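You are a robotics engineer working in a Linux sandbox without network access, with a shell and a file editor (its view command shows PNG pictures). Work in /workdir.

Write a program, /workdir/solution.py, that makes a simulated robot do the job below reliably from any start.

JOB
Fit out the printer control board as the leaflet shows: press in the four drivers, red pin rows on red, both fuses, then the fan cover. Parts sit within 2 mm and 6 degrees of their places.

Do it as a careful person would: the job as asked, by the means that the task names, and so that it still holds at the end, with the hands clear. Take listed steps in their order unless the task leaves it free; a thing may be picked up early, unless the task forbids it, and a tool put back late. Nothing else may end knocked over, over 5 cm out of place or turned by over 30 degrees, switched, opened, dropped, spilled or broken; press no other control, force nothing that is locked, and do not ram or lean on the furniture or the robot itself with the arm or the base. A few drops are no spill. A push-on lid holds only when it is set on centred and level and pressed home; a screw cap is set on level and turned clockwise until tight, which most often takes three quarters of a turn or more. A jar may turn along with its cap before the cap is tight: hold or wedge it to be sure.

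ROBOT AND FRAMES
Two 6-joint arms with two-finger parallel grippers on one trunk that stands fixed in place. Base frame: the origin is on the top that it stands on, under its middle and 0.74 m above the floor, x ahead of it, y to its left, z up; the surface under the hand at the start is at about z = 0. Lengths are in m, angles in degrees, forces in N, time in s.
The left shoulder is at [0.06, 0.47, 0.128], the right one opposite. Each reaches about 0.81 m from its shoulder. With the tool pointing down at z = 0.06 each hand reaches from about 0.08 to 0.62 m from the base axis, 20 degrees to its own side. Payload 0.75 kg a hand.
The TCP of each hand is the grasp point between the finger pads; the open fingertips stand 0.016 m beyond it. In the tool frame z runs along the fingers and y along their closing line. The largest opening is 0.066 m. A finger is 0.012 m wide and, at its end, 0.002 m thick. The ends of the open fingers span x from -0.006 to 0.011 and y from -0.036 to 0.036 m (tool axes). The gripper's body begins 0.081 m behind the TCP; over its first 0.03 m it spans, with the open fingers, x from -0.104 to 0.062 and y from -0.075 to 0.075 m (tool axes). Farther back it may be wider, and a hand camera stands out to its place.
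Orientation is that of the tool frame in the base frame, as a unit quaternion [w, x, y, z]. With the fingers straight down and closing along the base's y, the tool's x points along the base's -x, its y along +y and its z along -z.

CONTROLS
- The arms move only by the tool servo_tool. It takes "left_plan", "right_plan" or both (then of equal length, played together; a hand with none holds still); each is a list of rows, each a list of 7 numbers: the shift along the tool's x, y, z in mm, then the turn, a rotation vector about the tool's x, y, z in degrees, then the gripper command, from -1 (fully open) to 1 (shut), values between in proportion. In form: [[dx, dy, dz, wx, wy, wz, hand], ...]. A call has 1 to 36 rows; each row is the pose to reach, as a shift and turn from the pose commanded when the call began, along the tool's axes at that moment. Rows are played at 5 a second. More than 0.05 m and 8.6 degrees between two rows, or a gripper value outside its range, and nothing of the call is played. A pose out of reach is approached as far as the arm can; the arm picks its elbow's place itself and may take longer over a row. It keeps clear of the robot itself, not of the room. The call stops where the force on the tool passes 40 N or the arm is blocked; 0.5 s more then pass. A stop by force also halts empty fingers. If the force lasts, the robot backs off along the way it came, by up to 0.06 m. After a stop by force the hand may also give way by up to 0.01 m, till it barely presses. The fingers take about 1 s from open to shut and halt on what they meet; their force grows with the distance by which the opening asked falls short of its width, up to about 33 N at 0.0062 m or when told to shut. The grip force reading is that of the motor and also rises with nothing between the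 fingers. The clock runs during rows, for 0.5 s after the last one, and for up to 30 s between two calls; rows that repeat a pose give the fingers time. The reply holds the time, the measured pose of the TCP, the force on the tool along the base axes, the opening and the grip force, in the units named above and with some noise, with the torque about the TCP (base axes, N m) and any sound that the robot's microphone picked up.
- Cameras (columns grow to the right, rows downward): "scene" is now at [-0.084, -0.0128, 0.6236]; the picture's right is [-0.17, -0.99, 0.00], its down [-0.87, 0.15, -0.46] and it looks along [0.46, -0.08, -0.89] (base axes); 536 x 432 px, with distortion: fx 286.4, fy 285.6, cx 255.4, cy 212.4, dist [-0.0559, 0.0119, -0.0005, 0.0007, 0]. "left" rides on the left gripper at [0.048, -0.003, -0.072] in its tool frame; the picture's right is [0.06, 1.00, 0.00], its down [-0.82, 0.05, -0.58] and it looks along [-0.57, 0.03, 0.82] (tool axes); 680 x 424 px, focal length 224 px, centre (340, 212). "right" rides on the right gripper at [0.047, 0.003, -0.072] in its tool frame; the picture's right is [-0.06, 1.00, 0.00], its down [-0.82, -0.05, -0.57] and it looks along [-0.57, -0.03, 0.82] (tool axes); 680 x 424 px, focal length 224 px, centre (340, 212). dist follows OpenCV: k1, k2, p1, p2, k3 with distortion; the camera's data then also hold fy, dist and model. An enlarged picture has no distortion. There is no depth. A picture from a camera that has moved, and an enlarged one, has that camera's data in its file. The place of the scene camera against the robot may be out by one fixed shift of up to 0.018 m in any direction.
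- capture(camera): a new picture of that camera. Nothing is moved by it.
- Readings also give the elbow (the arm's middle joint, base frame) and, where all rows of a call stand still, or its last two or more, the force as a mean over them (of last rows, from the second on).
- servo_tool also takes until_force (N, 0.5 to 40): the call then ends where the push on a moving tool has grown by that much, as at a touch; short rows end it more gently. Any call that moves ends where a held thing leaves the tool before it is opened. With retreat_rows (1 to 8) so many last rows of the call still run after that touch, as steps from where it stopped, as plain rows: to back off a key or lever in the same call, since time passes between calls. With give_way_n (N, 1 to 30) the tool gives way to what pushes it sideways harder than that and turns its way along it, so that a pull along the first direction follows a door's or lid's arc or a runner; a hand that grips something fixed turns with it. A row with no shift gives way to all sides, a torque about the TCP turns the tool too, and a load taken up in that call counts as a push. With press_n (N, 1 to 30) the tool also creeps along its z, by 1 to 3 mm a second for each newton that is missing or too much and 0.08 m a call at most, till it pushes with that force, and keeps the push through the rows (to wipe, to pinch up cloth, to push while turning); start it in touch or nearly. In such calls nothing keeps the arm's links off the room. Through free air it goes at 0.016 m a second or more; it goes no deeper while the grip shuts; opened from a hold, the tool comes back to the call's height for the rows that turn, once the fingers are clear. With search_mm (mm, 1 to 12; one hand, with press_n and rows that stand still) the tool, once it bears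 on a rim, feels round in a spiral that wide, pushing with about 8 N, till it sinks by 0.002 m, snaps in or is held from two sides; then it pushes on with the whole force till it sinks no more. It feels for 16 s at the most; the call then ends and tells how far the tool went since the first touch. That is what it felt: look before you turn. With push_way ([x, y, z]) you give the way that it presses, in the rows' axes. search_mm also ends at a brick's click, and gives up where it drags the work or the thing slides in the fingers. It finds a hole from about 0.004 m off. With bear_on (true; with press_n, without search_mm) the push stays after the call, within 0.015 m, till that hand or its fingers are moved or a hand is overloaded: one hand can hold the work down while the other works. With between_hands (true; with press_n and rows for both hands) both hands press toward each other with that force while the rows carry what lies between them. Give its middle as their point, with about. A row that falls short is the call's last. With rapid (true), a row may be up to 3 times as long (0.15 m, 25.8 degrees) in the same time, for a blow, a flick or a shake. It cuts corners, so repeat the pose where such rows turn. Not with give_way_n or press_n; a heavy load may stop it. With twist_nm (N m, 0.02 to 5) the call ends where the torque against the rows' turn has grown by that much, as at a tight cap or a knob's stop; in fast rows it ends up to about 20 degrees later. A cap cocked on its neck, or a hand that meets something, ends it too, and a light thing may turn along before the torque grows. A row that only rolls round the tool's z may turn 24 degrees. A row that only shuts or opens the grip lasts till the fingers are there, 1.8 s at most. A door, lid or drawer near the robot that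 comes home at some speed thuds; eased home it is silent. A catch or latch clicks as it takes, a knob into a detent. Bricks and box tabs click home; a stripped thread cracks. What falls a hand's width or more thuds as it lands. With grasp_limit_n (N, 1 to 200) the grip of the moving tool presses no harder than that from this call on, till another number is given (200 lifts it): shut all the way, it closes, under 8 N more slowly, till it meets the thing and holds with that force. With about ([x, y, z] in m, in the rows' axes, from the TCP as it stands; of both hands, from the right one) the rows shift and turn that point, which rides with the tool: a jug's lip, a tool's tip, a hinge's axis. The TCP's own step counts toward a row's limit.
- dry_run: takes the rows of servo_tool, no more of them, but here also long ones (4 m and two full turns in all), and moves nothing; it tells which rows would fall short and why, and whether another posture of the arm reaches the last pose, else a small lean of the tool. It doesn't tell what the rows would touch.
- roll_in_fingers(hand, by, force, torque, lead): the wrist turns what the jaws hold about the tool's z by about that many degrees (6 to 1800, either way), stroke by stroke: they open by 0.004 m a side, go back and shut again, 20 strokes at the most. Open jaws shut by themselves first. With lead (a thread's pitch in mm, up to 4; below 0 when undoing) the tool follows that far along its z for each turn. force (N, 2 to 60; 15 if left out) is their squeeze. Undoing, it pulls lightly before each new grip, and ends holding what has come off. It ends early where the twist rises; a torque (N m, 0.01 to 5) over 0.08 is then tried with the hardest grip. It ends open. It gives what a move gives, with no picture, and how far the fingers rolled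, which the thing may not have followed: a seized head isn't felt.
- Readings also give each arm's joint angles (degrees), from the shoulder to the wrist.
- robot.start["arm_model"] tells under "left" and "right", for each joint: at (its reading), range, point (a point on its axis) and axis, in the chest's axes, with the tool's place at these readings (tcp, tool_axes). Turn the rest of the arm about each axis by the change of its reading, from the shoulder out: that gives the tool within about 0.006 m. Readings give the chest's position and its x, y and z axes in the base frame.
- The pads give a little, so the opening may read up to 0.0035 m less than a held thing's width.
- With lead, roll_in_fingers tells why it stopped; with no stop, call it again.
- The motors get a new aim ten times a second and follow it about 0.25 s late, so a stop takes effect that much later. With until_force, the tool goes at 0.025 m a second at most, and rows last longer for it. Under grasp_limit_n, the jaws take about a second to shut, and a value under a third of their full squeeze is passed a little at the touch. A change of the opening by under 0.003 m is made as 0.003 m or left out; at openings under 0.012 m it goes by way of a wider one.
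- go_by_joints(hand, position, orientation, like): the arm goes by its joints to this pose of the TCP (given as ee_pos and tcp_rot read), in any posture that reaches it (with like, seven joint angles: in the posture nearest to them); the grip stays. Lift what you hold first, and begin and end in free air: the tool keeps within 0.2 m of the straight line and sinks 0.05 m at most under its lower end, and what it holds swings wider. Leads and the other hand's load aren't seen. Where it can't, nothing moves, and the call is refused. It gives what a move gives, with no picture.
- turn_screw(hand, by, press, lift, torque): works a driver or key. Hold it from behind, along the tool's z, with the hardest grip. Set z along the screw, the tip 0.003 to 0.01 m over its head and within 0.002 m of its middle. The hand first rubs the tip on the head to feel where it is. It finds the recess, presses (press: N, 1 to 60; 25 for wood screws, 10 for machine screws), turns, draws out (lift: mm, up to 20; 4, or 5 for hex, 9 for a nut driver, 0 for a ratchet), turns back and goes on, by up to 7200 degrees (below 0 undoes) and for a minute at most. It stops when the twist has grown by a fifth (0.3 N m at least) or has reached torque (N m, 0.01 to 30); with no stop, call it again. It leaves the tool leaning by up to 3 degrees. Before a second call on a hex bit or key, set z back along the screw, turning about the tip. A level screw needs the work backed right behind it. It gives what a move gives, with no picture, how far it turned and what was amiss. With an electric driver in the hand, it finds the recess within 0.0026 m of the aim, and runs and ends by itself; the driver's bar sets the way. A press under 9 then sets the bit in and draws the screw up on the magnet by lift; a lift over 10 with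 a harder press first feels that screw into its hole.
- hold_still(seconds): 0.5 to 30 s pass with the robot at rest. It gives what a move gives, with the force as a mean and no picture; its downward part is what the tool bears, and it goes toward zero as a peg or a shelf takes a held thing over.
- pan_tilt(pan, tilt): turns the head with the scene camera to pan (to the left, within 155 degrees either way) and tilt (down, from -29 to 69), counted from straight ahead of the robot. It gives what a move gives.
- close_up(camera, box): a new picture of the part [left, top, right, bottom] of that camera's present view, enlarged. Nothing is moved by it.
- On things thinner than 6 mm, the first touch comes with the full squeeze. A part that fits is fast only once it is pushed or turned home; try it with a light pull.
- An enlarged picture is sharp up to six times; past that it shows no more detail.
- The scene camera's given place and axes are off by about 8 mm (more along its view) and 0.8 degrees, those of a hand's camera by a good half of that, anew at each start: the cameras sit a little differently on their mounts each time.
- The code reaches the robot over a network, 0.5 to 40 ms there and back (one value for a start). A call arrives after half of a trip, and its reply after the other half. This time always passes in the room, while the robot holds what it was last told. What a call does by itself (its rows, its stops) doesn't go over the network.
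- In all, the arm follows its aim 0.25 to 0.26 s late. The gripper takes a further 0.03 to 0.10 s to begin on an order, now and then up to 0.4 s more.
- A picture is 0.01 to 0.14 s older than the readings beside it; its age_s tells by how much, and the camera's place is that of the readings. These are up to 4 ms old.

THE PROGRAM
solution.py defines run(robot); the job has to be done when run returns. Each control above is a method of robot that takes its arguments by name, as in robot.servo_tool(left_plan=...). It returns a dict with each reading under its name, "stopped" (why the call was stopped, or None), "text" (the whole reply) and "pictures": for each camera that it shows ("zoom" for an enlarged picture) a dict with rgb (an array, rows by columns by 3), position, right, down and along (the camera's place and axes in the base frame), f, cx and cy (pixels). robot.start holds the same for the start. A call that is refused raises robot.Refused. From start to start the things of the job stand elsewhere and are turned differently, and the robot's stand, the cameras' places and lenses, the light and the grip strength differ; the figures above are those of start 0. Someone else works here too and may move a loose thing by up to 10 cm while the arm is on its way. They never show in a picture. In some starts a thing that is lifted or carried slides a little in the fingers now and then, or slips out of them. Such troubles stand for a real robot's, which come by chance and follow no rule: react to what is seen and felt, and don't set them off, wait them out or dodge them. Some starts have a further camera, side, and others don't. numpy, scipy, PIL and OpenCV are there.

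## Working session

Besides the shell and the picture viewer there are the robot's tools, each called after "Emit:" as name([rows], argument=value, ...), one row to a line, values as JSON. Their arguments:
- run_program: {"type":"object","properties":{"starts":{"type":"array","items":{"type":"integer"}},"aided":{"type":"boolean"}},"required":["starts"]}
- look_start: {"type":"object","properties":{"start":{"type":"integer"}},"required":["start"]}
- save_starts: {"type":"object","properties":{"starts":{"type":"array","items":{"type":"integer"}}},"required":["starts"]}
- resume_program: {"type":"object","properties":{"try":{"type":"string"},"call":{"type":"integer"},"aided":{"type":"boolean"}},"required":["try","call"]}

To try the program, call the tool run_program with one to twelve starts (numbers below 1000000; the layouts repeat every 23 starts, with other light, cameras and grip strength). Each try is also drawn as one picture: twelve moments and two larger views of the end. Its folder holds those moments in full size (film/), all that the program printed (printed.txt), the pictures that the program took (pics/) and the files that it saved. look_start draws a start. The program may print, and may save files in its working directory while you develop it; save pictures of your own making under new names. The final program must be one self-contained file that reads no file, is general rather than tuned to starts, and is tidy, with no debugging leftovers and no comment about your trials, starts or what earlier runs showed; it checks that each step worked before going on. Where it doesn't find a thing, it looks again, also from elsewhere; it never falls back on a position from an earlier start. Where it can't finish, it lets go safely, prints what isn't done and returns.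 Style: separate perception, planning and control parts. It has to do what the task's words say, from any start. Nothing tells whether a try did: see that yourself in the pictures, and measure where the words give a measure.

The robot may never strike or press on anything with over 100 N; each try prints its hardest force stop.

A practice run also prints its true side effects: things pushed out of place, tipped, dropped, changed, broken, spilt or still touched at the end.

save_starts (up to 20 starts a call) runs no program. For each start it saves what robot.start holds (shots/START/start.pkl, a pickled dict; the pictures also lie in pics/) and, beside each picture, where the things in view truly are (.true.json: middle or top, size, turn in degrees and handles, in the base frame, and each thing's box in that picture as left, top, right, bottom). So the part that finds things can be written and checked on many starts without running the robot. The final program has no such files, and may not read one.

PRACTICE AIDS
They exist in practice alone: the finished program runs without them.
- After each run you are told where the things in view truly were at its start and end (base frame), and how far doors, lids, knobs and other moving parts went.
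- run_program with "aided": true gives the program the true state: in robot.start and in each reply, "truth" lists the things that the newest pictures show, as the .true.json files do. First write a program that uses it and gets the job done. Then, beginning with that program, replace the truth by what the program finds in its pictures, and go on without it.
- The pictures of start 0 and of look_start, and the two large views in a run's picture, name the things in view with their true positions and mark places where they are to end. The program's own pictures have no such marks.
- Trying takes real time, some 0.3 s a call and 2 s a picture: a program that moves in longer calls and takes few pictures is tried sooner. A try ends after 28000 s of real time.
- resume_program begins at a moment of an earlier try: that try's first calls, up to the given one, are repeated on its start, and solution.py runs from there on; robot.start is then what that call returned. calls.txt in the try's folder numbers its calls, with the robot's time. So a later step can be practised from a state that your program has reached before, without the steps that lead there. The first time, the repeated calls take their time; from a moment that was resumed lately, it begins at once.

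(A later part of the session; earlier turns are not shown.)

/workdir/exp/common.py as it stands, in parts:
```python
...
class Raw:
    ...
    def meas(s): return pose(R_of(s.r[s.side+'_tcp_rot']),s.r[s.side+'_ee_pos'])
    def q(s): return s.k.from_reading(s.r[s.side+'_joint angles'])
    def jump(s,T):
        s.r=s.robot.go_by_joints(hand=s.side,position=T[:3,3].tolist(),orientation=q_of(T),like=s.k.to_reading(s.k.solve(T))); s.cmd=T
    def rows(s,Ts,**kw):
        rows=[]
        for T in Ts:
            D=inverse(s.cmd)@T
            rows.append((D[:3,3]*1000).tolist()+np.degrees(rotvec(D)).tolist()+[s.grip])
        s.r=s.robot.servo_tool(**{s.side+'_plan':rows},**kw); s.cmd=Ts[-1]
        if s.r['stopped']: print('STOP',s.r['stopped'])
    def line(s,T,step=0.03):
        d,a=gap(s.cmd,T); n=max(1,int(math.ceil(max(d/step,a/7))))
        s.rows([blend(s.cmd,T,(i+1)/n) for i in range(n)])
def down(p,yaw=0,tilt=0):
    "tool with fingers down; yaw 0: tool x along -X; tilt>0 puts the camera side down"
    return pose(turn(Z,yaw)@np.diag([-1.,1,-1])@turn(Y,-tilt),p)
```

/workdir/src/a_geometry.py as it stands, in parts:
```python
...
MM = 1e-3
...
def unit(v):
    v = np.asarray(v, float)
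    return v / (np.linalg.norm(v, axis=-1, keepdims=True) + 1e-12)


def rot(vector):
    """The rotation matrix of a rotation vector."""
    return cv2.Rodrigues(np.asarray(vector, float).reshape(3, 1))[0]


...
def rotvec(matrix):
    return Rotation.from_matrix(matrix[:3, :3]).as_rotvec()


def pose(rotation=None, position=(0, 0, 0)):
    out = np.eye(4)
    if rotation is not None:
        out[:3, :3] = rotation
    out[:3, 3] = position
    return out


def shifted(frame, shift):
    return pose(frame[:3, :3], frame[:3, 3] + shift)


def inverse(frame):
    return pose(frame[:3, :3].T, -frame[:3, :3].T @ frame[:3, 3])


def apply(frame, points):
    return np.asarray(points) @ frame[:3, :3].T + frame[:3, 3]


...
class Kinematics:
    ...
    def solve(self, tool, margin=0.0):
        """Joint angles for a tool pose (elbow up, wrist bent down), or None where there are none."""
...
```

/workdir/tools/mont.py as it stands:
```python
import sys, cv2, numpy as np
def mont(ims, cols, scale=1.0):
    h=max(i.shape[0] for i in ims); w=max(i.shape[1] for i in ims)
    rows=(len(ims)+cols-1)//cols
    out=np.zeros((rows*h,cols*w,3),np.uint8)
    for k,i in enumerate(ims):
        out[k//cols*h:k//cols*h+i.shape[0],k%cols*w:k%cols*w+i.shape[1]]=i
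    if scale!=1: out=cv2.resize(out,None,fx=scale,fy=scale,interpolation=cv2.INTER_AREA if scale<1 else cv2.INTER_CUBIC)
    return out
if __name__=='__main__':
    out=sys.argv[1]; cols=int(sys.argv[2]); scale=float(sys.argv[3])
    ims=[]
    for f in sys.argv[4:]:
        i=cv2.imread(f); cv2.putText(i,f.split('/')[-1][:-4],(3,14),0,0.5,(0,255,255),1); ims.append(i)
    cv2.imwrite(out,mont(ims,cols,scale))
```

```bash
cd /workdir; cat >> exp/common.py <<'EOF'
def cam_of(p):
    R=np.column_stack([p['right'],p['down'],p['along']]); u,_,v=np.linalg.svd(R); return pose(u@v,p['position'])
def proj(p,P):
    c=apply(inverse(cam_of(p)),P); return c[...,:2]/c[...,2:]*p['f']+[p['cx'],p['cy']]
def zoom_at(robot,side,uv,k):
    w,h=680/k,424/k
    l=float(np.clip(uv[0]-w/2,0,680-w)); t=float(np.clip(uv[1]-h/2,0,424-h))
    return robot.close_up(camera=side,box=[round(l),round(t),round(l+w),round(t+h)])['pictures']['zoom']
def blob_near(p,uv,rad):
    im=cv2.GaussianBlur(p['rgb'].astype(np.float32),(0,0),1)+4
    ch=np.log(im); ch-=ch.mean(2,keepdims=True)
    yy,xx=np.mgrid[:424,:680]; near=(xx-uv[0])**2+(yy-uv[1])**2<rad**2
    ok=near&(im.sum(2)>130); med=np.median(ch[ok],0)
    m=ok&(np.linalg.norm(ch-med,axis=2)>0.3)
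    lab,n=ndimage.label(cv2.dilate(m.astype(np.uint8),np.ones((5,5))))
    if n==0: return uv
    cs=np.array(ndimage.center_of_mass(m,lab,range(1,n+1)))[:,::-1]; ar=ndimage.sum(m,lab,range(1,n+1))
    d=np.linalg.norm(cs-uv,axis=1)+1000*(ar<60)
    return cs[np.argmin(d)]
EOF
cat > exp/views.py <<'EOF'
def run(robot):
    L,R=Raw(robot,'left'),Raw(robot,'right')
    L.jump(down([0.3,0.35,0.25]))
    log=[]
    def view(a,name,P,yaw,tilt,h,k,centre=True):
        T=down(P,yaw,tilt); T=shifted(T,Z*h+T[:3,0]*-0.02)
        if a.k.solve(T,0.05) is None: print('skip',name,yaw,tilt); return
        a.jump(shifted(T,Z*0.03) if a.k.solve(shifted(T,Z*0.03)) is not None else T); a.line(T)
        p=robot.capture(camera=a.side)['pictures'][a.side]
        uv=proj(p,np.array(P))
        if centre: uv=blob_near(p,uv,55)
        z=zoom_at(robot,a.side,uv,k) if k else None
        log.append(dict(name=name,side=a.side,P=P,yaw=yaw,tilt=tilt,full=p,zoom=z,meas=a.meas(),q=a.q(),cmd=T))
    for yaw,tilt in ((0,0),(90,0),(150,0),(-60,0),(60,35),(120,35),(10,35),(60,-25)):
        view(R,'white',[0.138,-0.162,0.008],yaw,tilt,0.05,6)
    for yaw,tilt in ((-19,0),(71,0),(161,0),(71,40),(-19,35),(161,35)):
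        view(R,'purple',[0.329,-0.172,0.008],yaw,tilt,0.05,6)
    for yaw,tilt in ((45,0),(-45,0),(135,0),(45,40),(-45,35),(135,35)):
        view(R,'red',[0.395,-0.186,0.002],yaw,tilt,0.05,6)
    for yaw,tilt in ((0,0),(90,0),(45,35),(135,25)):
        view(R,'holder',[0.235,-0.198,0.006],yaw,tilt,0.06,2.5,False)
    R.jump(down([0.3,-0.35,0.25]))
    for yaw,tilt in ((0,0),(-90,0),(-170,0),(-90,35),(-20,35),(60,20)):
        view(L,'cover',[0.246,0.178,0.024],yaw,tilt,0.11,1.3,False)
    for yaw,tilt in ((0,0),(-90,0),(0,35)):
        view(L,'blue',[0.292,0.098,0.002],yaw,tilt,0.06,6)
    pickle.dump(log,open('views.pkl','wb'))
EOF
cat src/a_geometry.py exp/common.py exp/views.py > solution.py
```

```text
(no output)
```

Emit:
run_program(starts=[0])

```text
start 0: the program ran to its end; ended at 101 s after 134 calls; force stops 0; side effects: none; picture: runs/009_start0/film.png
truly, at the start (base frame, m): white motor driver middle [0.406, -0.221, 0.008], turned -156.0 degrees; white motor driver middle [0.138, -0.162, 0.008], turned -119.0 degrees; purple motor driver middle [0.329, -0.172, 0.008], turned 161.0 degrees; green motor driver middle [0.407, -0.117, 0.008], turned -51.0 degrees; red blade fuse middle [0.395, -0.186, 0.002], turned -135.0 degrees; blue blade fuse middle [0.292, 0.098, 0.002], turned -90.0 degrees; fan cover middle [0.246, 0.178, 0.024], turned 178.0 degrees; control board leaflet middle [0.598, -0.006, 0.133], turned -86.0 degrees; yellow air duct middle [0.364, 0.231, 0.011], turned -90.0 degrees; green air duct middle [0.42, 0.241, 0.011], turned -90.0 degrees; fuse holder middle [0.235, -0.198, 0.006], turned -90.0 degrees; fan shroud middle [0.39, 0.31, 0.023], turned -90.0 degrees; carriage front plate middle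 [0.27, 0.325, 0.014], turned -90.0 degrees; hot end middle [0.403, 0.375, 0.011], turned -90.0 degrees
truly, at the end (base frame, m): white motor driver middle [0.406, -0.221, 0.008], turned -156.0 degrees; white motor driver middle [0.138, -0.162, 0.008], turned -119.0 degrees; purple motor driver middle [0.329, -0.172, 0.008], turned 161.0 degrees; green motor driver middle [0.407, -0.117, 0.008], turned -51.0 degrees; red blade fuse middle [0.395, -0.186, 0.002], turned -135.0 degrees; blue blade fuse middle [0.292, 0.098, 0.002], turned -90.0 degrees; fan cover middle [0.246, 0.178, 0.024], turned 178.0 degrees; yellow air duct middle [0.364, 0.231, 0.011], turned -90.0 degrees; fan shroud middle [0.39, 0.31, 0.023], turned -90.0 degrees; carriage front plate middle [0.27, 0.325, 0.014], turned -90.0 degrees; hot end middle [0.403, 0.375, 0.011], turned -90.0 degrees; fuse holder middle [0.235, -0.198, 0.006], turned -90.0 degrees; control board leaflet middle [0.598, -0.006, 0.133], turned -86.0 degrees; hot end clamp middle [0.425, 0.44, 0.013], turned -90.0 degrees; wheel spacer middle [0.217, 0.449, 0.005], turned 90.0 degrees; wheel spacer middle [0.217, 0.493, 0.005], turned 90.0 degrees
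```

```bash
cd /workdir; D=$(ls -d runs/* | tail -1); ls $D; mkdir -p data; cp $D/views.pkl data/views0.pkl; python3 -c "
import pickle,cv2,sys
sys.path.insert(0,'tools')
from mont import mont
L=pickle.load(open('data/views0.pkl','rb'))
ims=[]
for i,l in enumerate(L):
    im=l['zoom']['rgb'][:,:,::-1].copy()
    if l['name'] not in('holder','cover'): im=im[:,130:550].copy()
    cv2.putText(im,f\"{i} {l['name']} {l['yaw']} {l['tilt']}\",(3,20),0,0.7,(0,255,255),2); ims.append((l['name'],im))
cv2.imwrite('v/a.png',mont([i for n,i in ims if n in('white','purple')][:12],4,0.9))
cv2.imwrite('v/b.png',mont([i for n,i in ims if n in('red','blue')][:8],4,0.8))
cv2.imwrite('v/c.png',mont([i for n,i in ims if n in('cover','holder')],3,0.7))
"
```

```text
calls.txt
film
film.png
pics
printed.txt
solution.py
views.pkl
```

View /workdir/v/a.png

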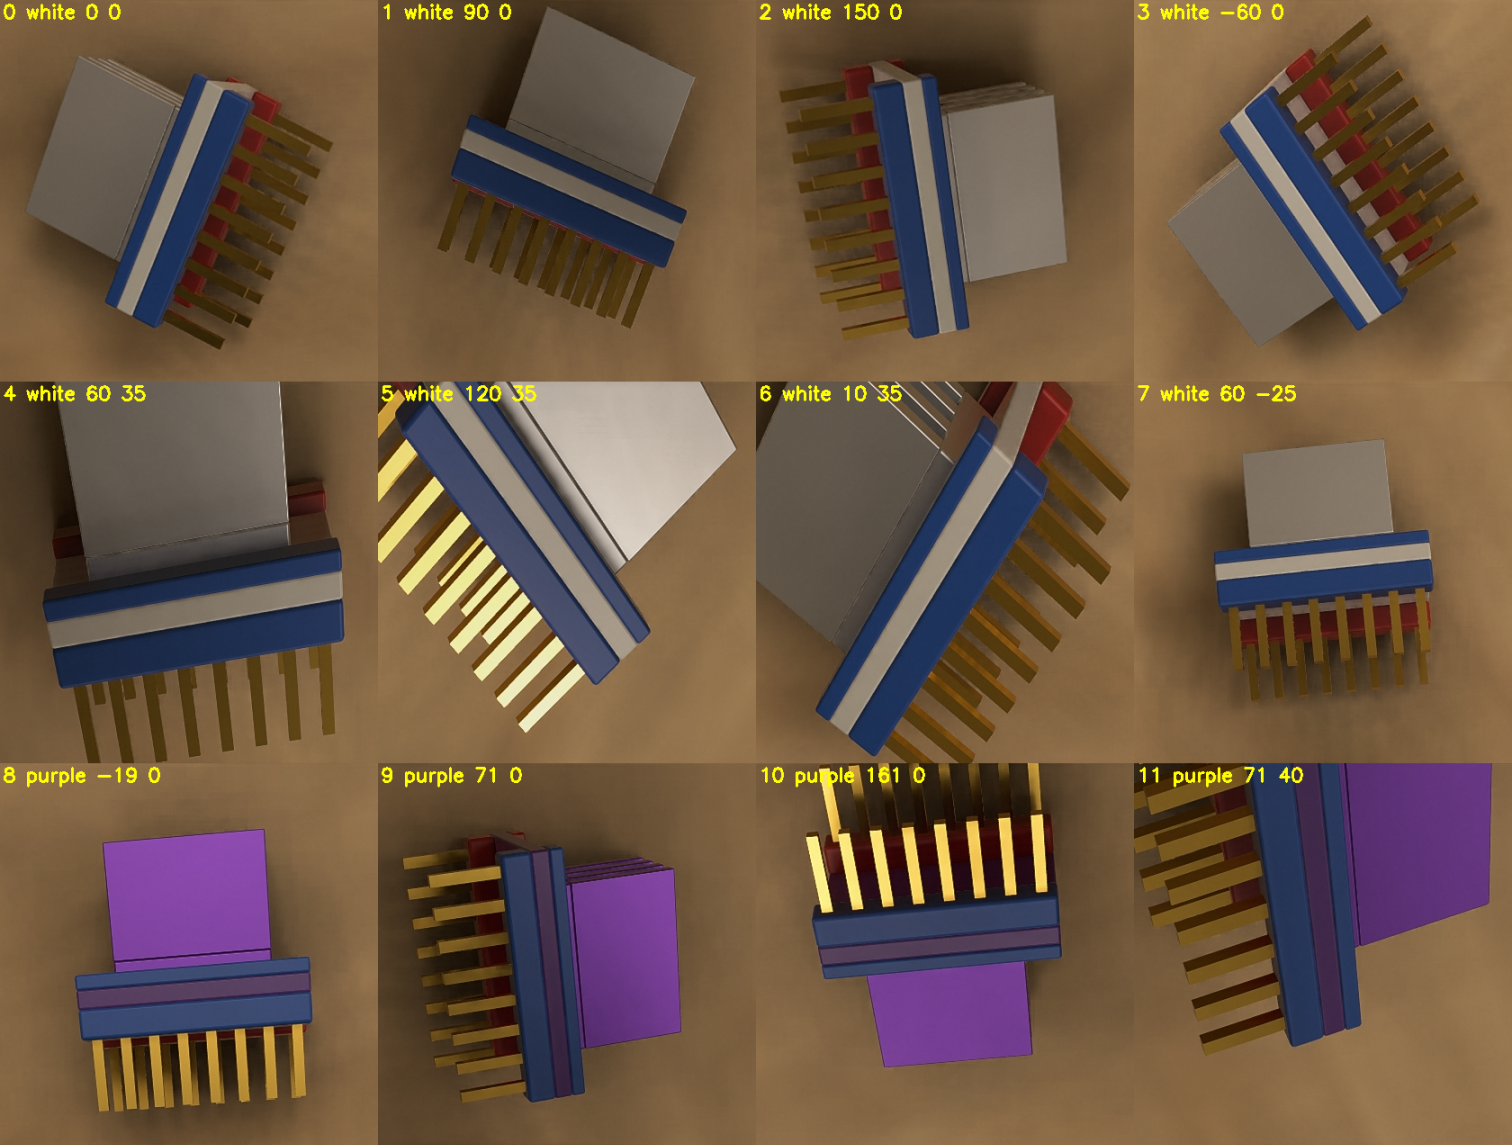

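View /workdir/v/b.png

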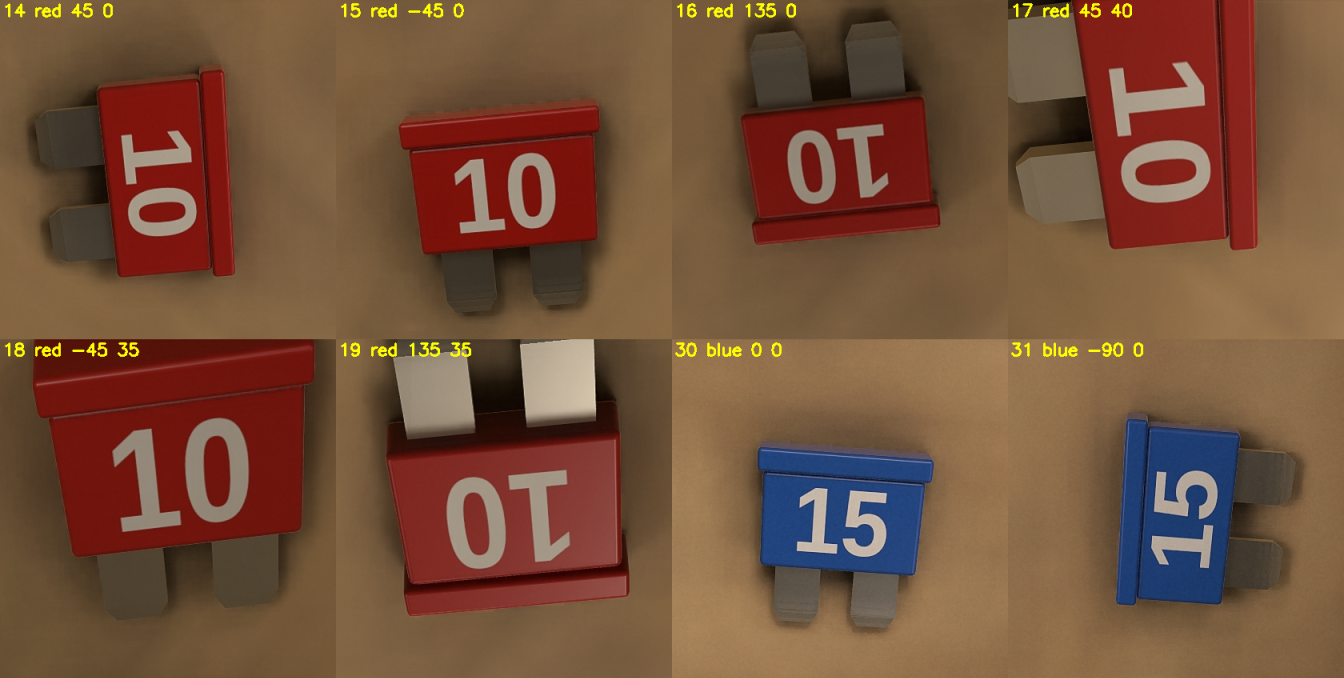

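View /workdir/v/c.png

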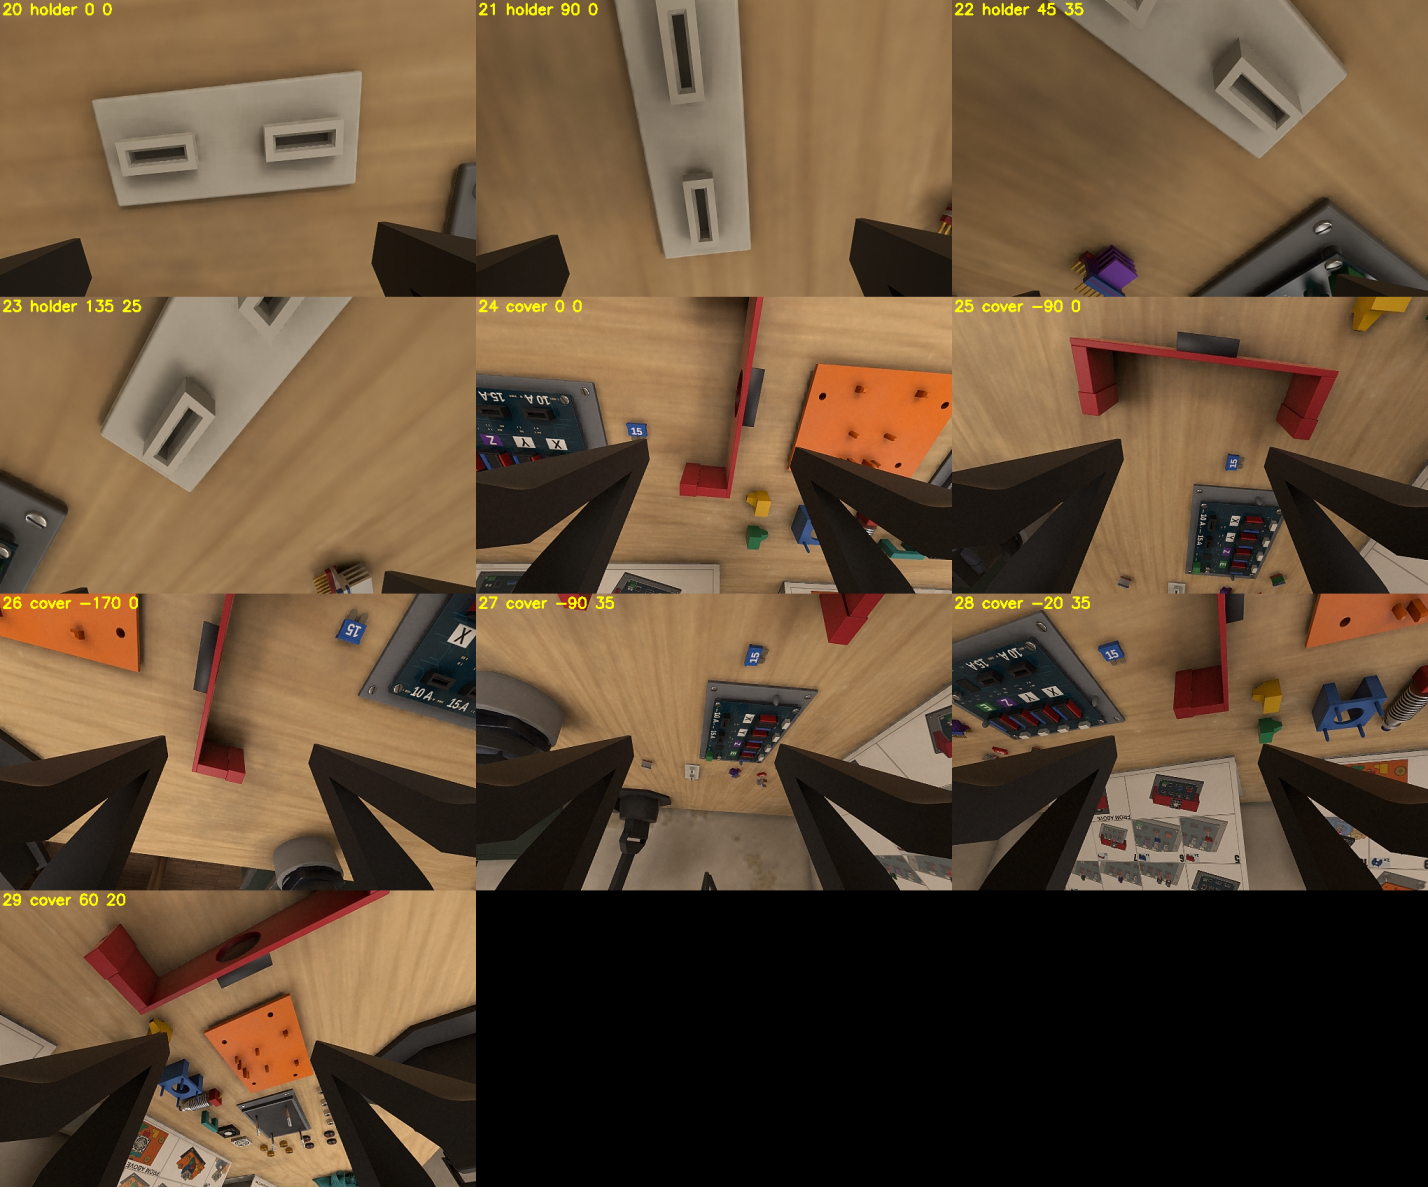

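```bash
cd /workdir; cat > exp/views2.py <<'EOF'
def run(robot):
    L,R=Raw(robot,'left'),Raw(robot,'right')
    L.jump(down([0.3,0.35,0.25]))
    log=[]
    B=np.array([0.305,-0.025,0.005])
    def view(a,p,yaw,tilt,zooms):
        T=down(p,yaw,tilt)
        if a.k.solve(T,0.05) is None: print('skip',a.side,p,yaw,tilt); return
        a.jump(T); a.rows([T])
        f=robot.capture(camera=a.side)['pictures'][a.side]
        zs=[zoom_at(robot,a.side,proj(f,B+np.array(o)),k) for o,k in zooms]
        log.append(dict(side=a.side,yaw=yaw,tilt=tilt,full=f,zooms=zs,meas=a.meas(),q=a.q(),cmd=T,force=a.r[a.side+'_wrist_force']))
    c=[([0,0,0],2)]
    quad=[([0.02,0.04,0],3),([0.02,-0.04,0],3),([-0.03,0.04,0],3),([-0.03,-0.04,0],3)]
    for a,s in ((R,1),(L,-1)):
        for p,yaw,tilt,z in (([0.33,-0.03,0.08],0,0,c+quad),([0.27,-0.03,0.08],180*s,0,c),([0.30,0.0,0.07],90*s,0,c+quad),([0.30,-0.06,0.09],-45*s,0,c),
                           ([0.33,-0.03,0.09],0,30,c+quad),([0.30,-0.02,0.10],90*s,35,c),([0.30,-0.03,0.08],45*s,20,c),([0.28,-0.08,0.10],150*s,30,c),([0.33,-0.05,0.1],0,-25,c),
                           ([0.2,-0.2,0.12],60,20,c),([0.25,-0.15,0.15],60,0,c),([0.25,-0.15,0.15],100,-15,c),([0.38,-0.2,0.12],110,20,c),([0.14,-0.1,0.12],20,20,c),([0.3,-0.25,0.18],90,10,c),([0.18,-0.05,0.1],0,0,c),([0.3,-0.12,0.25],30,0,c)):
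            if s<0: 
                p=[p[0],-p[1]-0.0,p[2]]
                if abs(p[1])>0.09: yaw=-yaw
            view(a,p,yaw,tilt,z)
        a.jump(down([0.3,-0.35*s,0.25]))
    pickle.dump(log,open('views.pkl','wb'))
EOF
cat src/a_geometry.py exp/common.py exp/views2.py > solution.py
```

```text
(no output)
```

Emit:
run_program(starts=[0])

```text
start 0: the program ran to its end; ended at 99 s after 163 calls; force stops 0; side effects: none; picture: runs/010_start0/film.png
truly, at the start (base frame, m): white motor driver middle [0.406, -0.221, 0.008], turned -156.0 degrees; white motor driver middle [0.138, -0.162, 0.008], turned -119.0 degrees; purple motor driver middle [0.329, -0.172, 0.008], turned 161.0 degrees; green motor driver middle [0.407, -0.117, 0.008], turned -51.0 degrees; red blade fuse middle [0.395, -0.186, 0.002], turned -135.0 degrees; blue blade fuse middle [0.292, 0.098, 0.002], turned -90.0 degrees; fan cover middle [0.246, 0.178, 0.024], turned 178.0 degrees; control board leaflet middle [0.598, -0.006, 0.133], turned -86.0 degrees; yellow air duct middle [0.364, 0.231, 0.011], turned -90.0 degrees; green air duct middle [0.42, 0.241, 0.011], turned -90.0 degrees; fuse holder middle [0.235, -0.198, 0.006], turned -90.0 degrees; fan shroud middle [0.39, 0.31, 0.023], turned -90.0 degrees; carriage front plate middle [0.27, 0.325, 0.014], turned -90.0 degrees; hot end middle [0.403, 0.375, 0.011], turned -90.0 degrees
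truly, at the end (base frame, m): white motor driver middle [0.406, -0.221, 0.008], turned -156.0 degrees; white motor driver middle [0.138, -0.162, 0.008], turned -119.0 degrees; purple motor driver middle [0.329, -0.172, 0.008], turned 161.0 degrees; green motor driver middle [0.407, -0.117, 0.008], turned -51.0 degrees; red blade fuse middle [0.395, -0.186, 0.002], turned -135.0 degrees; blue blade fuse middle [0.292, 0.098, 0.002], turned -90.0 degrees; fan cover middle [0.246, 0.178, 0.024], turned 178.0 degrees; carriage front plate middle [0.27, 0.325, 0.014], turned -90.0 degrees; fan shroud middle [0.39, 0.31, 0.023], turned -90.0 degrees; hot end middle [0.403, 0.375, 0.011], turned -90.0 degrees; yellow air duct middle [0.364, 0.231, 0.011], turned -90.0 degrees; wheel spacer middle [0.217, 0.449, 0.005], turned 90.0 degrees; hot end clamp middle [0.425, 0.44, 0.013], turned -90.0 degrees; green air duct middle [0.42, 0.241, 0.011], turned -90.0 degrees; carriage back plate middle [0.31, 0.515, 0.027], turned -90.0 degrees; wheel spacer middle [0.217, 0.493, 0.005], turned 90.0 degrees
```

```bash
cd /workdir; D=$(ls -d runs/* | tail -1); cp $D/views.pkl data/board0.pkl; python3 -c "
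import pickle,cv2,sys
sys.path.insert(0,'tools')
from mont import mont
L=pickle.load(open('data/board0.pkl','rb'))
print(len(L),[(i,l['side'][0],l['yaw'],l['tilt'],len(l['zooms'])) for i,l in enumerate(L)])
ims=[z['rgb'][:,:,::-1].copy() for z in L[0]['zooms'][:2]]
k=[l for l in L if len(l['zooms'])>1]
ims+=[z['rgb'][:,:,::-1].copy() for z in k[1]['zooms'][1:2]]+[z['rgb'][:,:,::-1].copy() for z in k[2]['zooms'][1:4]]
cv2.imwrite('v/a.png',mont(ims,2,1.0))
"
```

```text
34 [(0, 'r', 0, 0, 5), (1, 'r', 180, 0, 1), (2, 'r', 90, 0, 5), (3, 'r', -45, 0, 1), (4, 'r', 0, 30, 5), (5, 'r', 90, 35, 1), (6, 'r', 45, 20, 1), (7, 'r', 150, 30, 1), (8, 'r', 0, -25, 1), (9, 'r', 60, 20, 1), (10, 'r', 60, 0, 1), (11, 'r', 100, -15, 1), (12, 'r', 110, 20, 1), (13, 'r', 20, 20, 1), (14, 'r', 90, 10, 1), (15, 'r', 0, 0, 1), (16, 'r', 30, 0, 1), (17, 'l', 0, 0, 5), (18, 'l', -180, 0, 1), (19, 'l', -90, 0, 5), (20, 'l', 45, 0, 1), (21, 'l', 0, 30, 5), (22, 'l', -90, 35, 1), (23, 'l', -45, 20, 1), (24, 'l', -150, 30, 1), (25, 'l', 0, -25, 1), (26, 'l', -60, 20, 1), (27, 'l', -60, 0, 1), (28, 'l', -100, -15, 1), (29, 'l', -110, 20, 1), (30, 'l', -20, 20, 1), (31, 'l', -90, 10, 1), (32, 'l', 0, 0, 1), (33, 'l', -30, 0, 1)]
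```

View /workdir/v/a.png

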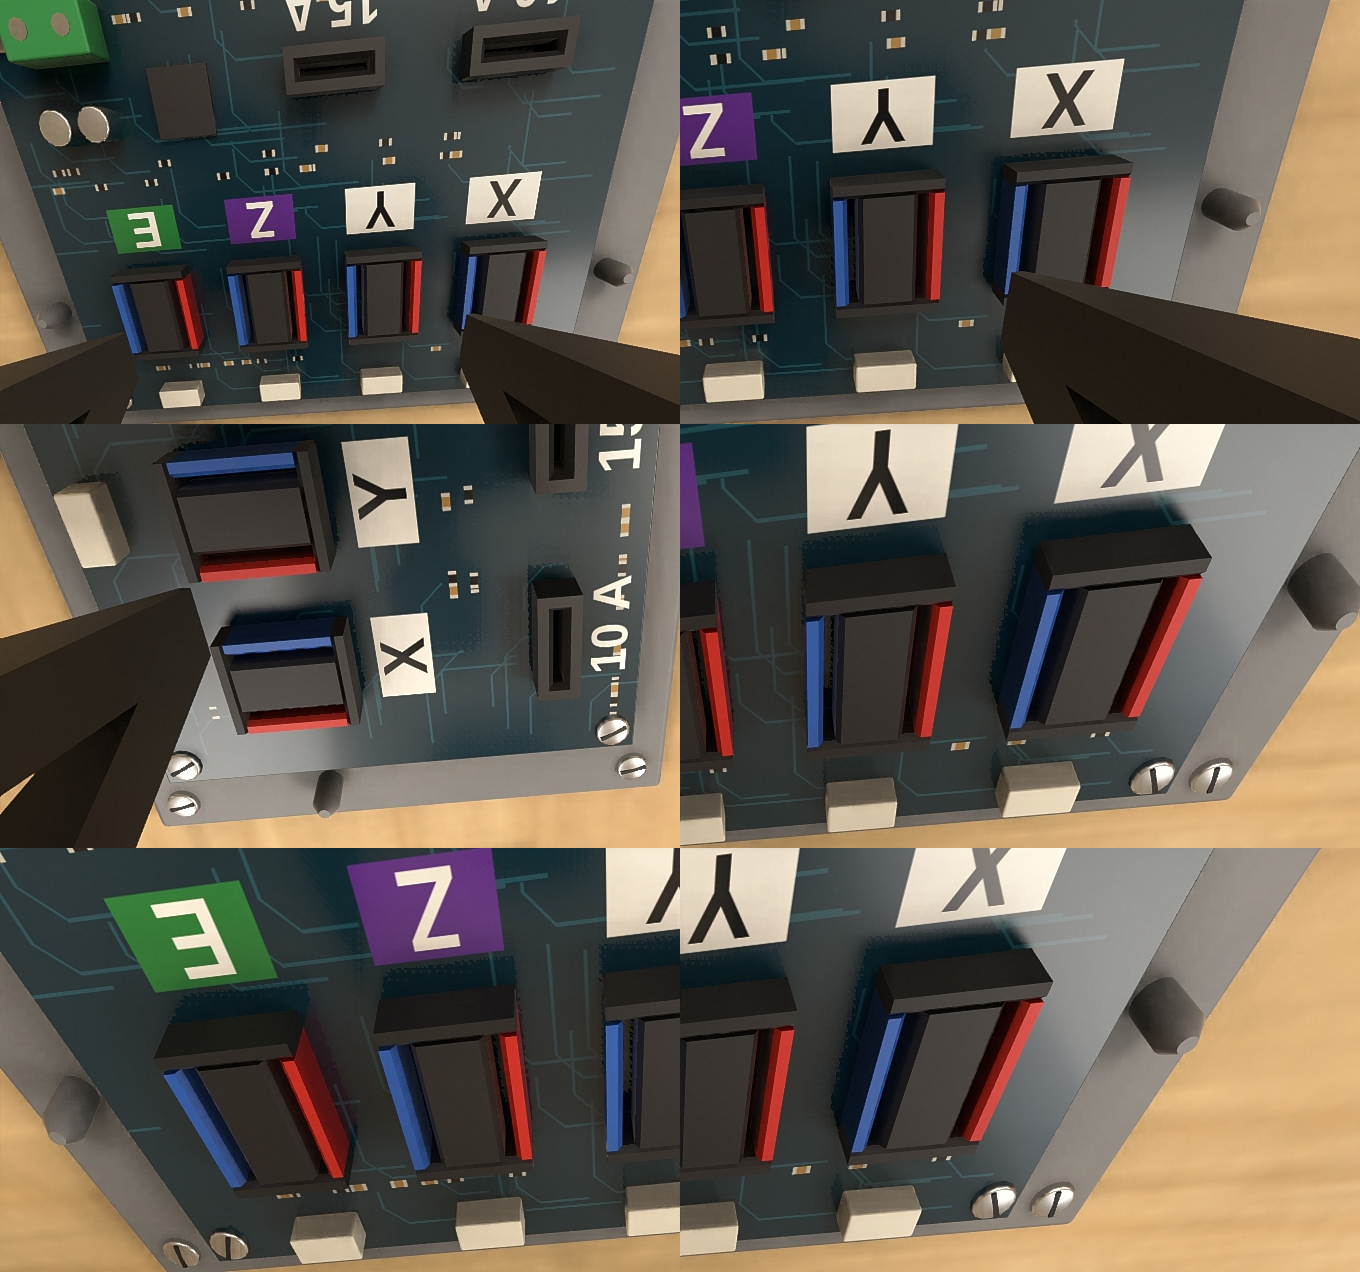

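```bash
cd /workdir; cat > src/b_vision.py <<'EOF'

# ======================================================================================
# Perception: colours, box models and their fit to pictures
# ======================================================================================

TABLE_TINT = np.array([1.0, 0.83, 0.60], np.float32)    # the wood under white light

# name: hue, its tolerance (degrees), ranges of saturation and of brightness (the table's is 1)
MATERIALS = {
    "table": (33, 14, (0.27, 0.62), (0.13, 3.0)),
    "red": (0, 14, (0.42, 1.1), (0.13, 3.0)),
    "blue": (219, 17, (0.42, 1.1), (0.20, 3.0)),
    "green": (132, 28, (0.33, 1.1), (0.13, 3.0)),
    "purple": (275, 28, (0.28, 1.1), (0.14, 3.0)),
    "white": (0, 999, (-1.0, 0.21), (0.33, 3.0)),
    "metal": (0, 999, (-1.0, 0.23), (0.20, 3.0)),
    "gold": (45, 14, (0.60, 1.1), (0.15, 3.0)),
    "dark": (0, 999, (-1.0, 1.1), (-1.0, 0.40)),
}
MATERIAL_INDEX = {name: i for i, name in enumerate(MATERIALS)}


def soft_within(values, low, high, softness):
    return np.clip(np.minimum(values - low, high - values) / softness + 0.5, 0, 1)


class Picture:
    """A picture of a hand camera; white holds the channel values of white that is as bright as the table."""

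    def __init__(self, data, white):
        self.rgb = data["rgb"].astype(np.float32) / white
        self.f = data["f"]
        self.centre = np.array([data["cx"], data["cy"]]) - 0.5
        self.size = np.array(self.rgb.shape[1::-1])
        self._maps = {}
        self._hsv = None

    def project(self, points):
        return points[..., :2] / np.maximum(points[..., 2:], 1e-4) * self.f + self.centre

    def rays(self, pixels):
        flat = (np.asarray(pixels, float) - self.centre) / self.f
        return np.concatenate([flat, np.ones_like(flat[..., :1])], axis=-1)

    def holds(self, pixels, margin=0):
        return np.all((pixels >= margin) & (pixels <= self.size - 1 - margin), axis=-1)

    def likeness(self, material):
        """For each pixel, from 0 to 1, how much it looks like the material."""
        if material not in self._maps:
            if self._hsv is None:
                self._hsv = cv2.split(cv2.cvtColor(cv2.GaussianBlur(self.rgb, (0, 0), 0.7) + 0.015, cv2.COLOR_RGB2HSV))
            hue, saturation, value = self._hsv
            centre, tolerance, saturations, values = MATERIALS[material]
            self._maps[material] = (soft_within((hue - centre + 180) % 360 - 180, -tolerance, tolerance, 10)
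                                    * soft_within(saturation, *saturations, 0.10)
                                    * soft_within(value, *values, 0.08)).astype(np.float32)
        return self._maps[material]


def sample(image, pixels):
    """The image's values at fractional pixels, given as rows x columns x 2."""
    pixels = pixels.astype(np.float32)
    return cv2.remap(image, pixels[..., 0], pixels[..., 1], cv2.INTER_LINEAR, borderMode=cv2.BORDER_REPLICATE)


class Shape:
    """A rigid thing made of boxes: (material, x range, y range, z range) in mm.

    A material that ends in "?" takes up room but its edges are not looked for.
    """

    def __init__(self, boxes, spacing):
        self.materials = [box[0].rstrip("?") for box in boxes]
        self.kinds = np.array([MATERIAL_INDEX[name] for name in self.materials] + [-1])
        bounds = np.sort(np.array([box[1:] for box in boxes], float), axis=2) * MM
        self.low, self.high = bounds[:, :, 0], bounds[:, :, 1]
        self.middle = (self.low.min(0) + self.high.max(0)) / 2
        self.radius = np.linalg.norm(self.high.max(0) - self.middle)
        unit_cube = np.array(list(itertools.product((0, 1), repeat=3)))
        self.corners = (self.low[:, None] + unit_cube * (self.high - self.low)[:, None]).reshape(-1, 3)
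        owners, shares, directions = [], [], []
        for index, box in enumerate(boxes):
            for axis in range(3 * (not box[0].endswith("?"))):
                count = int((self.high - self.low)[index, axis] / (spacing * MM) + 0.4)
                for across in itertools.product((0, 1), repeat=2):
                    for step in range(count):
                        owners.append(index)
                        shares.append(np.insert(np.array(across, float), axis, (step + 0.5) / count))
                        directions.append(np.eye(3)[axis])
        self.owners, self.shares, self.directions = np.array(owners), np.array(shares), np.array(directions)
        self.edge_points = self.low[self.owners] + self.shares * (self.high - self.low)[self.owners]

    def cast(self, place, rays):
        """Depth, box (-1 for none) and face axis that camera rays meet, with the shape at a place."""
        origin = (-place[:3, :3].T @ place[:3, 3]).astype(np.float32)
        slopes = 1 / ((rays @ place[:3, :3]).astype(np.float32).T[:, :, None] + np.float32(1e-9))
        first = (self.low - origin).T[:, None].astype(np.float32) * slopes
        second = (self.high - origin).T[:, None].astype(np.float32) * slopes
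        entries = np.minimum(first, second)
        near, far = entries.max(0), np.maximum(first, second).min(0)
        near[(near > far) | (near < 0)] = np.inf
        box = near.argmin(1)
        rows = np.arange(len(rays))
        depth = near[rows, box]
        return depth, np.where(np.isfinite(depth), box, -1), entries[:, rows, box].argmax(0)


@dataclass
class Edges:
    """Points on the edges of a shape that a picture should show, with the materials on their two sides."""
    picture: Picture
    index: np.ndarray
    before: np.ndarray
    after: np.ndarray


def edge_lines(shape, place, picture, index):
    points = apply(place, shape.edge_points[index])
    pixels = picture.project(points)
    along = unit(picture.project(points + 0.1 * MM * shape.directions[index] @ place[:3, :3].T) - pixels)
    return points, pixels, np.column_stack([-along[:, 1], along[:, 0]])


def visible_edges(shape, place, picture, hidden=None):
    index = np.arange(len(shape.edge_points))
    points, pixels, normals = edge_lines(shape, place, picture, index)
    keep = picture.holds(pixels, 5) & (points[:, 2] > 0.01)
    if hidden is not None:
        keep[keep] = ~hidden(points[keep])
    index, points, pixels, normals = index[keep], points[keep], pixels[keep], normals[keep]
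    side = normals * (0.06 * MM * picture.f / points[:, 2:])
    depth_a, box_a, face_a = shape.cast(place, picture.rays(pixels - side))
    depth_b, box_b, face_b = shape.cast(place, picture.rays(pixels + side))
    before, after = shape.kinds[box_a], shape.kinds[box_b]
    in_front = np.abs(np.minimum(depth_a, depth_b) - points[:, 2]) < 0.5 * MM
    own = (box_a == shape.owners[index]) | (box_b == shape.owners[index])
    keep = in_front & own & ((before != after) | (face_a != face_b))
    return Edges(picture, index[keep], before[keep], after[keep])


def find_edges(shape, place, edges, reach, sharp):
    """Looks across each edge for the step between its two materials or, if sharp, for the steepest change.

    Returns for each edge point where the step lies, the normal and a weight from 0 to 1.
    """
    picture = edges.picture
    points, pixels, normals = edge_lines(shape, place, picture, edges.index)
    stride = np.maximum(reach * picture.f / points[:, 2] / 8, 0.5)
    steps = np.arange(-11, 12)
    track = pixels[:, None] + normals[:, None] * (stride[:, None] * steps)[..., None]
    sides = np.zeros((2,) + track.shape[:2], np.float32)
    for material in set(shape.materials):
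        kind = MATERIAL_INDEX[material]
        for values, kinds in zip(sides, (edges.before, edges.after)):
            if np.any(kinds == kind):
                values[kinds == kind] = sample(picture.likeness(material), track[kinds == kind])
    plain = [(kinds < 0) | (kinds == MATERIAL_INDEX["dark"]) for kinds in (edges.before, edges.after)]
    for this, other in ((0, 1), (1, 0)):
        rows = plain[this] & ~plain[other]
        sides[this][rows] = 1 - sides[other][rows]
    contrast = sides[0] - sides[1]
    response = np.clip(sum(contrast[:, 3 - k:20 - k] - contrast[:, 3 + k:20 + k] for k in (1, 2, 3)) / 5, 0, 1)
    if sharp:
        colours = np.sqrt(np.maximum(sample(picture.rgb, track), 0) + 0.02)
        change = np.linalg.norm(colours[:, 4:21] - colours[:, 2:19], axis=2)
        fitting = np.where(edges.before == edges.after, 0.5 * sides[0][:, 3:20], 0.15 + response)
        response = change / (change.max(1, keepdims=True) + 0.06) * np.minimum(fitting, 1)
    best = (response * (1 - 0.5 * (steps[3:20] / 8) ** 2)).argmax(1).clip(1, 15)
    rows = np.arange(len(best))
    left, top, right = (response[rows, best + k] for k in (-1, 0, 1))
    fraction = np.clip((right - left) / (2 * np.maximum(2 * top - left - right, 1e-3)), -0.5, 0.5)
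    return pixels + normals * ((best - 8 + fraction) * stride)[:, None], normals, top


@dataclass
class Fit:
    """A shape's pose in the camera's frame, the share of its edges that were found there and their count."""
    place: np.ndarray
    quality: float = 0.0
    count: int = 0
    information: np.ndarray = None


def fit_shape(shape, place, pictures, reaches, hidden=None, trust=(20 * MM, 15.0)):
    """Moves a shape from a guessed place until its edges lie on those in pictures of one camera pose.

    reaches are the search distances (m) of the rounds; trust is how far (m, degrees) the guess may be off.
    """
    guess, result = place, Fit(place)
    prior = np.diag([trust[0] ** -2] * 3 + [math.radians(trust[1]) ** -2] * 3)
    for reach in reaches:
        views = [visible_edges(shape, place, picture, hidden) for picture in pictures]
        views = [edges for edges in views if len(edges.index) >= 6]
        if not views:
            return Fit(place)
        found = [find_edges(shape, place, edges, reach, reach <= 0.6 * MM) for edges in views]
        local = np.vstack([shape.edge_points[edges.index] for edges in views])
        targets = np.vstack([edges.picture.rays(f[0])[:, :2] for edges, f in zip(views, found)])
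        normals, weights = np.vstack([f[1] for f in found]), np.concatenate([f[2] for f in found])
        pixel = np.concatenate([np.full(len(edges.index), 1 / edges.picture.f) for edges in views])
        for scale in (0.6, 0.35, 0.2, 0.2):
            points = apply(place, local)
            pivot = apply(place, shape.middle)
            flat = points[:, :2] / points[:, 2:]
            misses = np.sum((targets - flat) * normals, 1) * points[:, 2]
            spread = np.maximum(scale * reach, 0.6 * pixel * points[:, 2])
            gradient = np.column_stack([normals, -np.sum(flat * normals, 1)])
            jacobian = np.hstack([gradient, np.cross(points - pivot, gradient)])
            strength = weights / (1 + (misses / spread) ** 2) ** 2 / (3 * spread) ** 2
            information = jacobian.T @ (jacobian * strength[:, None])
            strayed = np.concatenate([pivot - apply(guess, shape.middle), rotvec(place[:3, :3] @ guess[:3, :3].T)])
            step = np.linalg.solve(information + prior, jacobian.T @ (strength * misses) - prior @ strayed)
            rotation = rot(step[3:])
            place = pose(rotation, pivot + step[:3] - rotation @ pivot) @ place
        outline = np.concatenate([edges.before != edges.after for edges in views])
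        agreed = np.minimum(weights * 2, 1) * (np.abs(misses) < 2 * spread)
        result = Fit(place, float(agreed[outline].mean()) if outline.any() else 0.0, int(agreed.sum()), information)
    return result

EOF
cat > tools/lib.py <<'EOF'
import os,sys,glob,pickle
sys.path.insert(0,'/workdir/tools')
from mont import mont
for _f in sorted(glob.glob('/workdir/src/[a-y]_*.py')): exec(compile(open(_f).read(),_f,'exec'),globals())
exec(open('/workdir/exp/common.py').read(),globals())
def white_of(rgb):
    px=rgb[::3,::3].reshape(-1,3).astype(np.float32)
    s=px.sum(1)+1; ok=(s>150)&(px[:,0]>px[:,1]*1.1)&(px[:,1]>px[:,2]*1.15)&(px[:,0]<px[:,1]*1.6)
    return np.median(px[ok],0)/TABLE_TINT
def draw(shape,place,pic,im=None,col=(0,255,0),hidden=None):
    if im is None: im=np.clip(pic.rgb[:,:,::-1]*170,0,255).astype(np.uint8).copy()
    e=visible_edges(shape,place,pic,hidden)
    if len(e.index):
        _,px,n=edge_lines(shape,place,pic,e.index)
        for p,nn in zip(px,n):
            t=np.array([nn[1],-nn[0]])*2
            cv2.line(im,tuple(((p-t)*16).astype(int)),tuple(((p+t)*16).astype(int)),col,1,cv2.LINE_AA,4)
    return im
def label(im,text):
    cv2.putText(im,text,(3,18),0,0.55,(0,255,255),2); return im
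EOF
cat > /tmp/t.py <<'EOF'
exec(open('/workdir/tools/lib.py').read())
import json
p=json.load(open('runs/004_start0/pics/008_zoom.json')); C=cam_of(p)
def bp(u,v,z):
    u=(u-697)/1.3; v=v/1.3
    d=C[:3,:3]@np.array([(u-p['cx'])/p['f'],(v-p['cy'])/p['f'],1]); return (C[:3,3]+d*(z-C[2,3])/d[2])*1000
c=np.mean([bp(*q,0.004) for q in [(760,528),(1361,524),(1312,194),(779,197)]],0); print(c); c[2]=0
for n,z,pts in [('plate',4,[(760,528),(1361,524),(1312,194),(779,197)]),('pcb',9,[(821,489),(1300,486),(1265,206),(830,209)]),('X',9,[(881,338),(936,366)]),('Y',9,[(978,337),(1034,366)]),('Z',9,[(1076,337),(1132,365)]),('E',9,[(1174,336),(1230,365)]),
  ('red',17,[(879,254),(886,306),(975,254),(1070,253),(1166,252)]),('blue',17,[(931,254),(938,306)]),('conn',14,[(891,207),(927,221),(985,207),(1171,206)]),('term',19,[(1208,435),(1266,463)]),('f10',17,[(884,411),(951,434)]),('f15',17,[(1010,410),(1078,433)]),('peg',4,[(806,307),(1299,303)]),('cap',20,[(1217,402),(1246,402)])]:
    print(n,[np.round(bp(*q,z/1000)-c,1).tolist() for q in pts])
EOF
python3 /tmp/t.py
```

```text
[325.18 -27.63   4.  ]
plate [[-62.1, 92.9, 4.0], [-61.0, -94.6, 4.0], [62.1, -92.9, 4.0], [61.0, 94.5, 4.0]]
pcb [[-51.6, 74.2, 9.0], [-50.8, -76.1, 9.0], [53.6, -75.1, 9.0], [52.6, 76.0, 9.0]]
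X [[1.9, 56.9, 9.0], [-8.5, 38.6, 9.0]]
Y [[2.2, 24.8, 9.0], [-8.5, 6.5, 9.0]]
Z [[2.2, -7.6, 9.0], [-8.2, -25.6, 9.0]]
E [[2.5, -40.1, 9.0], [-8.2, -57.7, 9.0]]
red [[29.1, 58.1, 17.0], [9.1, 55.2, 17.0], [29.1, 25.7, 17.0], [29.4, -6.3, 17.0], [29.8, -38.7, 17.0]]
blue [[29.1, 40.6, 17.0], [9.0, 38.0, 17.0]]
conn [[50.0, 54.6, 14.0], [44.3, 42.1, 14.0], [49.9, 22.2, 14.0], [50.3, -41.9, 14.0]]
term [[-38.7, -47.4, 19.0], [-48.3, -64.7, 19.0]]
f10 [[-29.2, 54.8, 17.0], [-37.2, 33.5, 17.0]]
f15 [[-28.9, 14.7, 17.0], [-36.9, -6.6, 17.0]]
peg [[16.8, 82.7, 4.0], [18.1, -83.6, 4.0]]
cap [[-27.8, -51.0, 20.0], [-27.8, -60.2, 20.0]]
```

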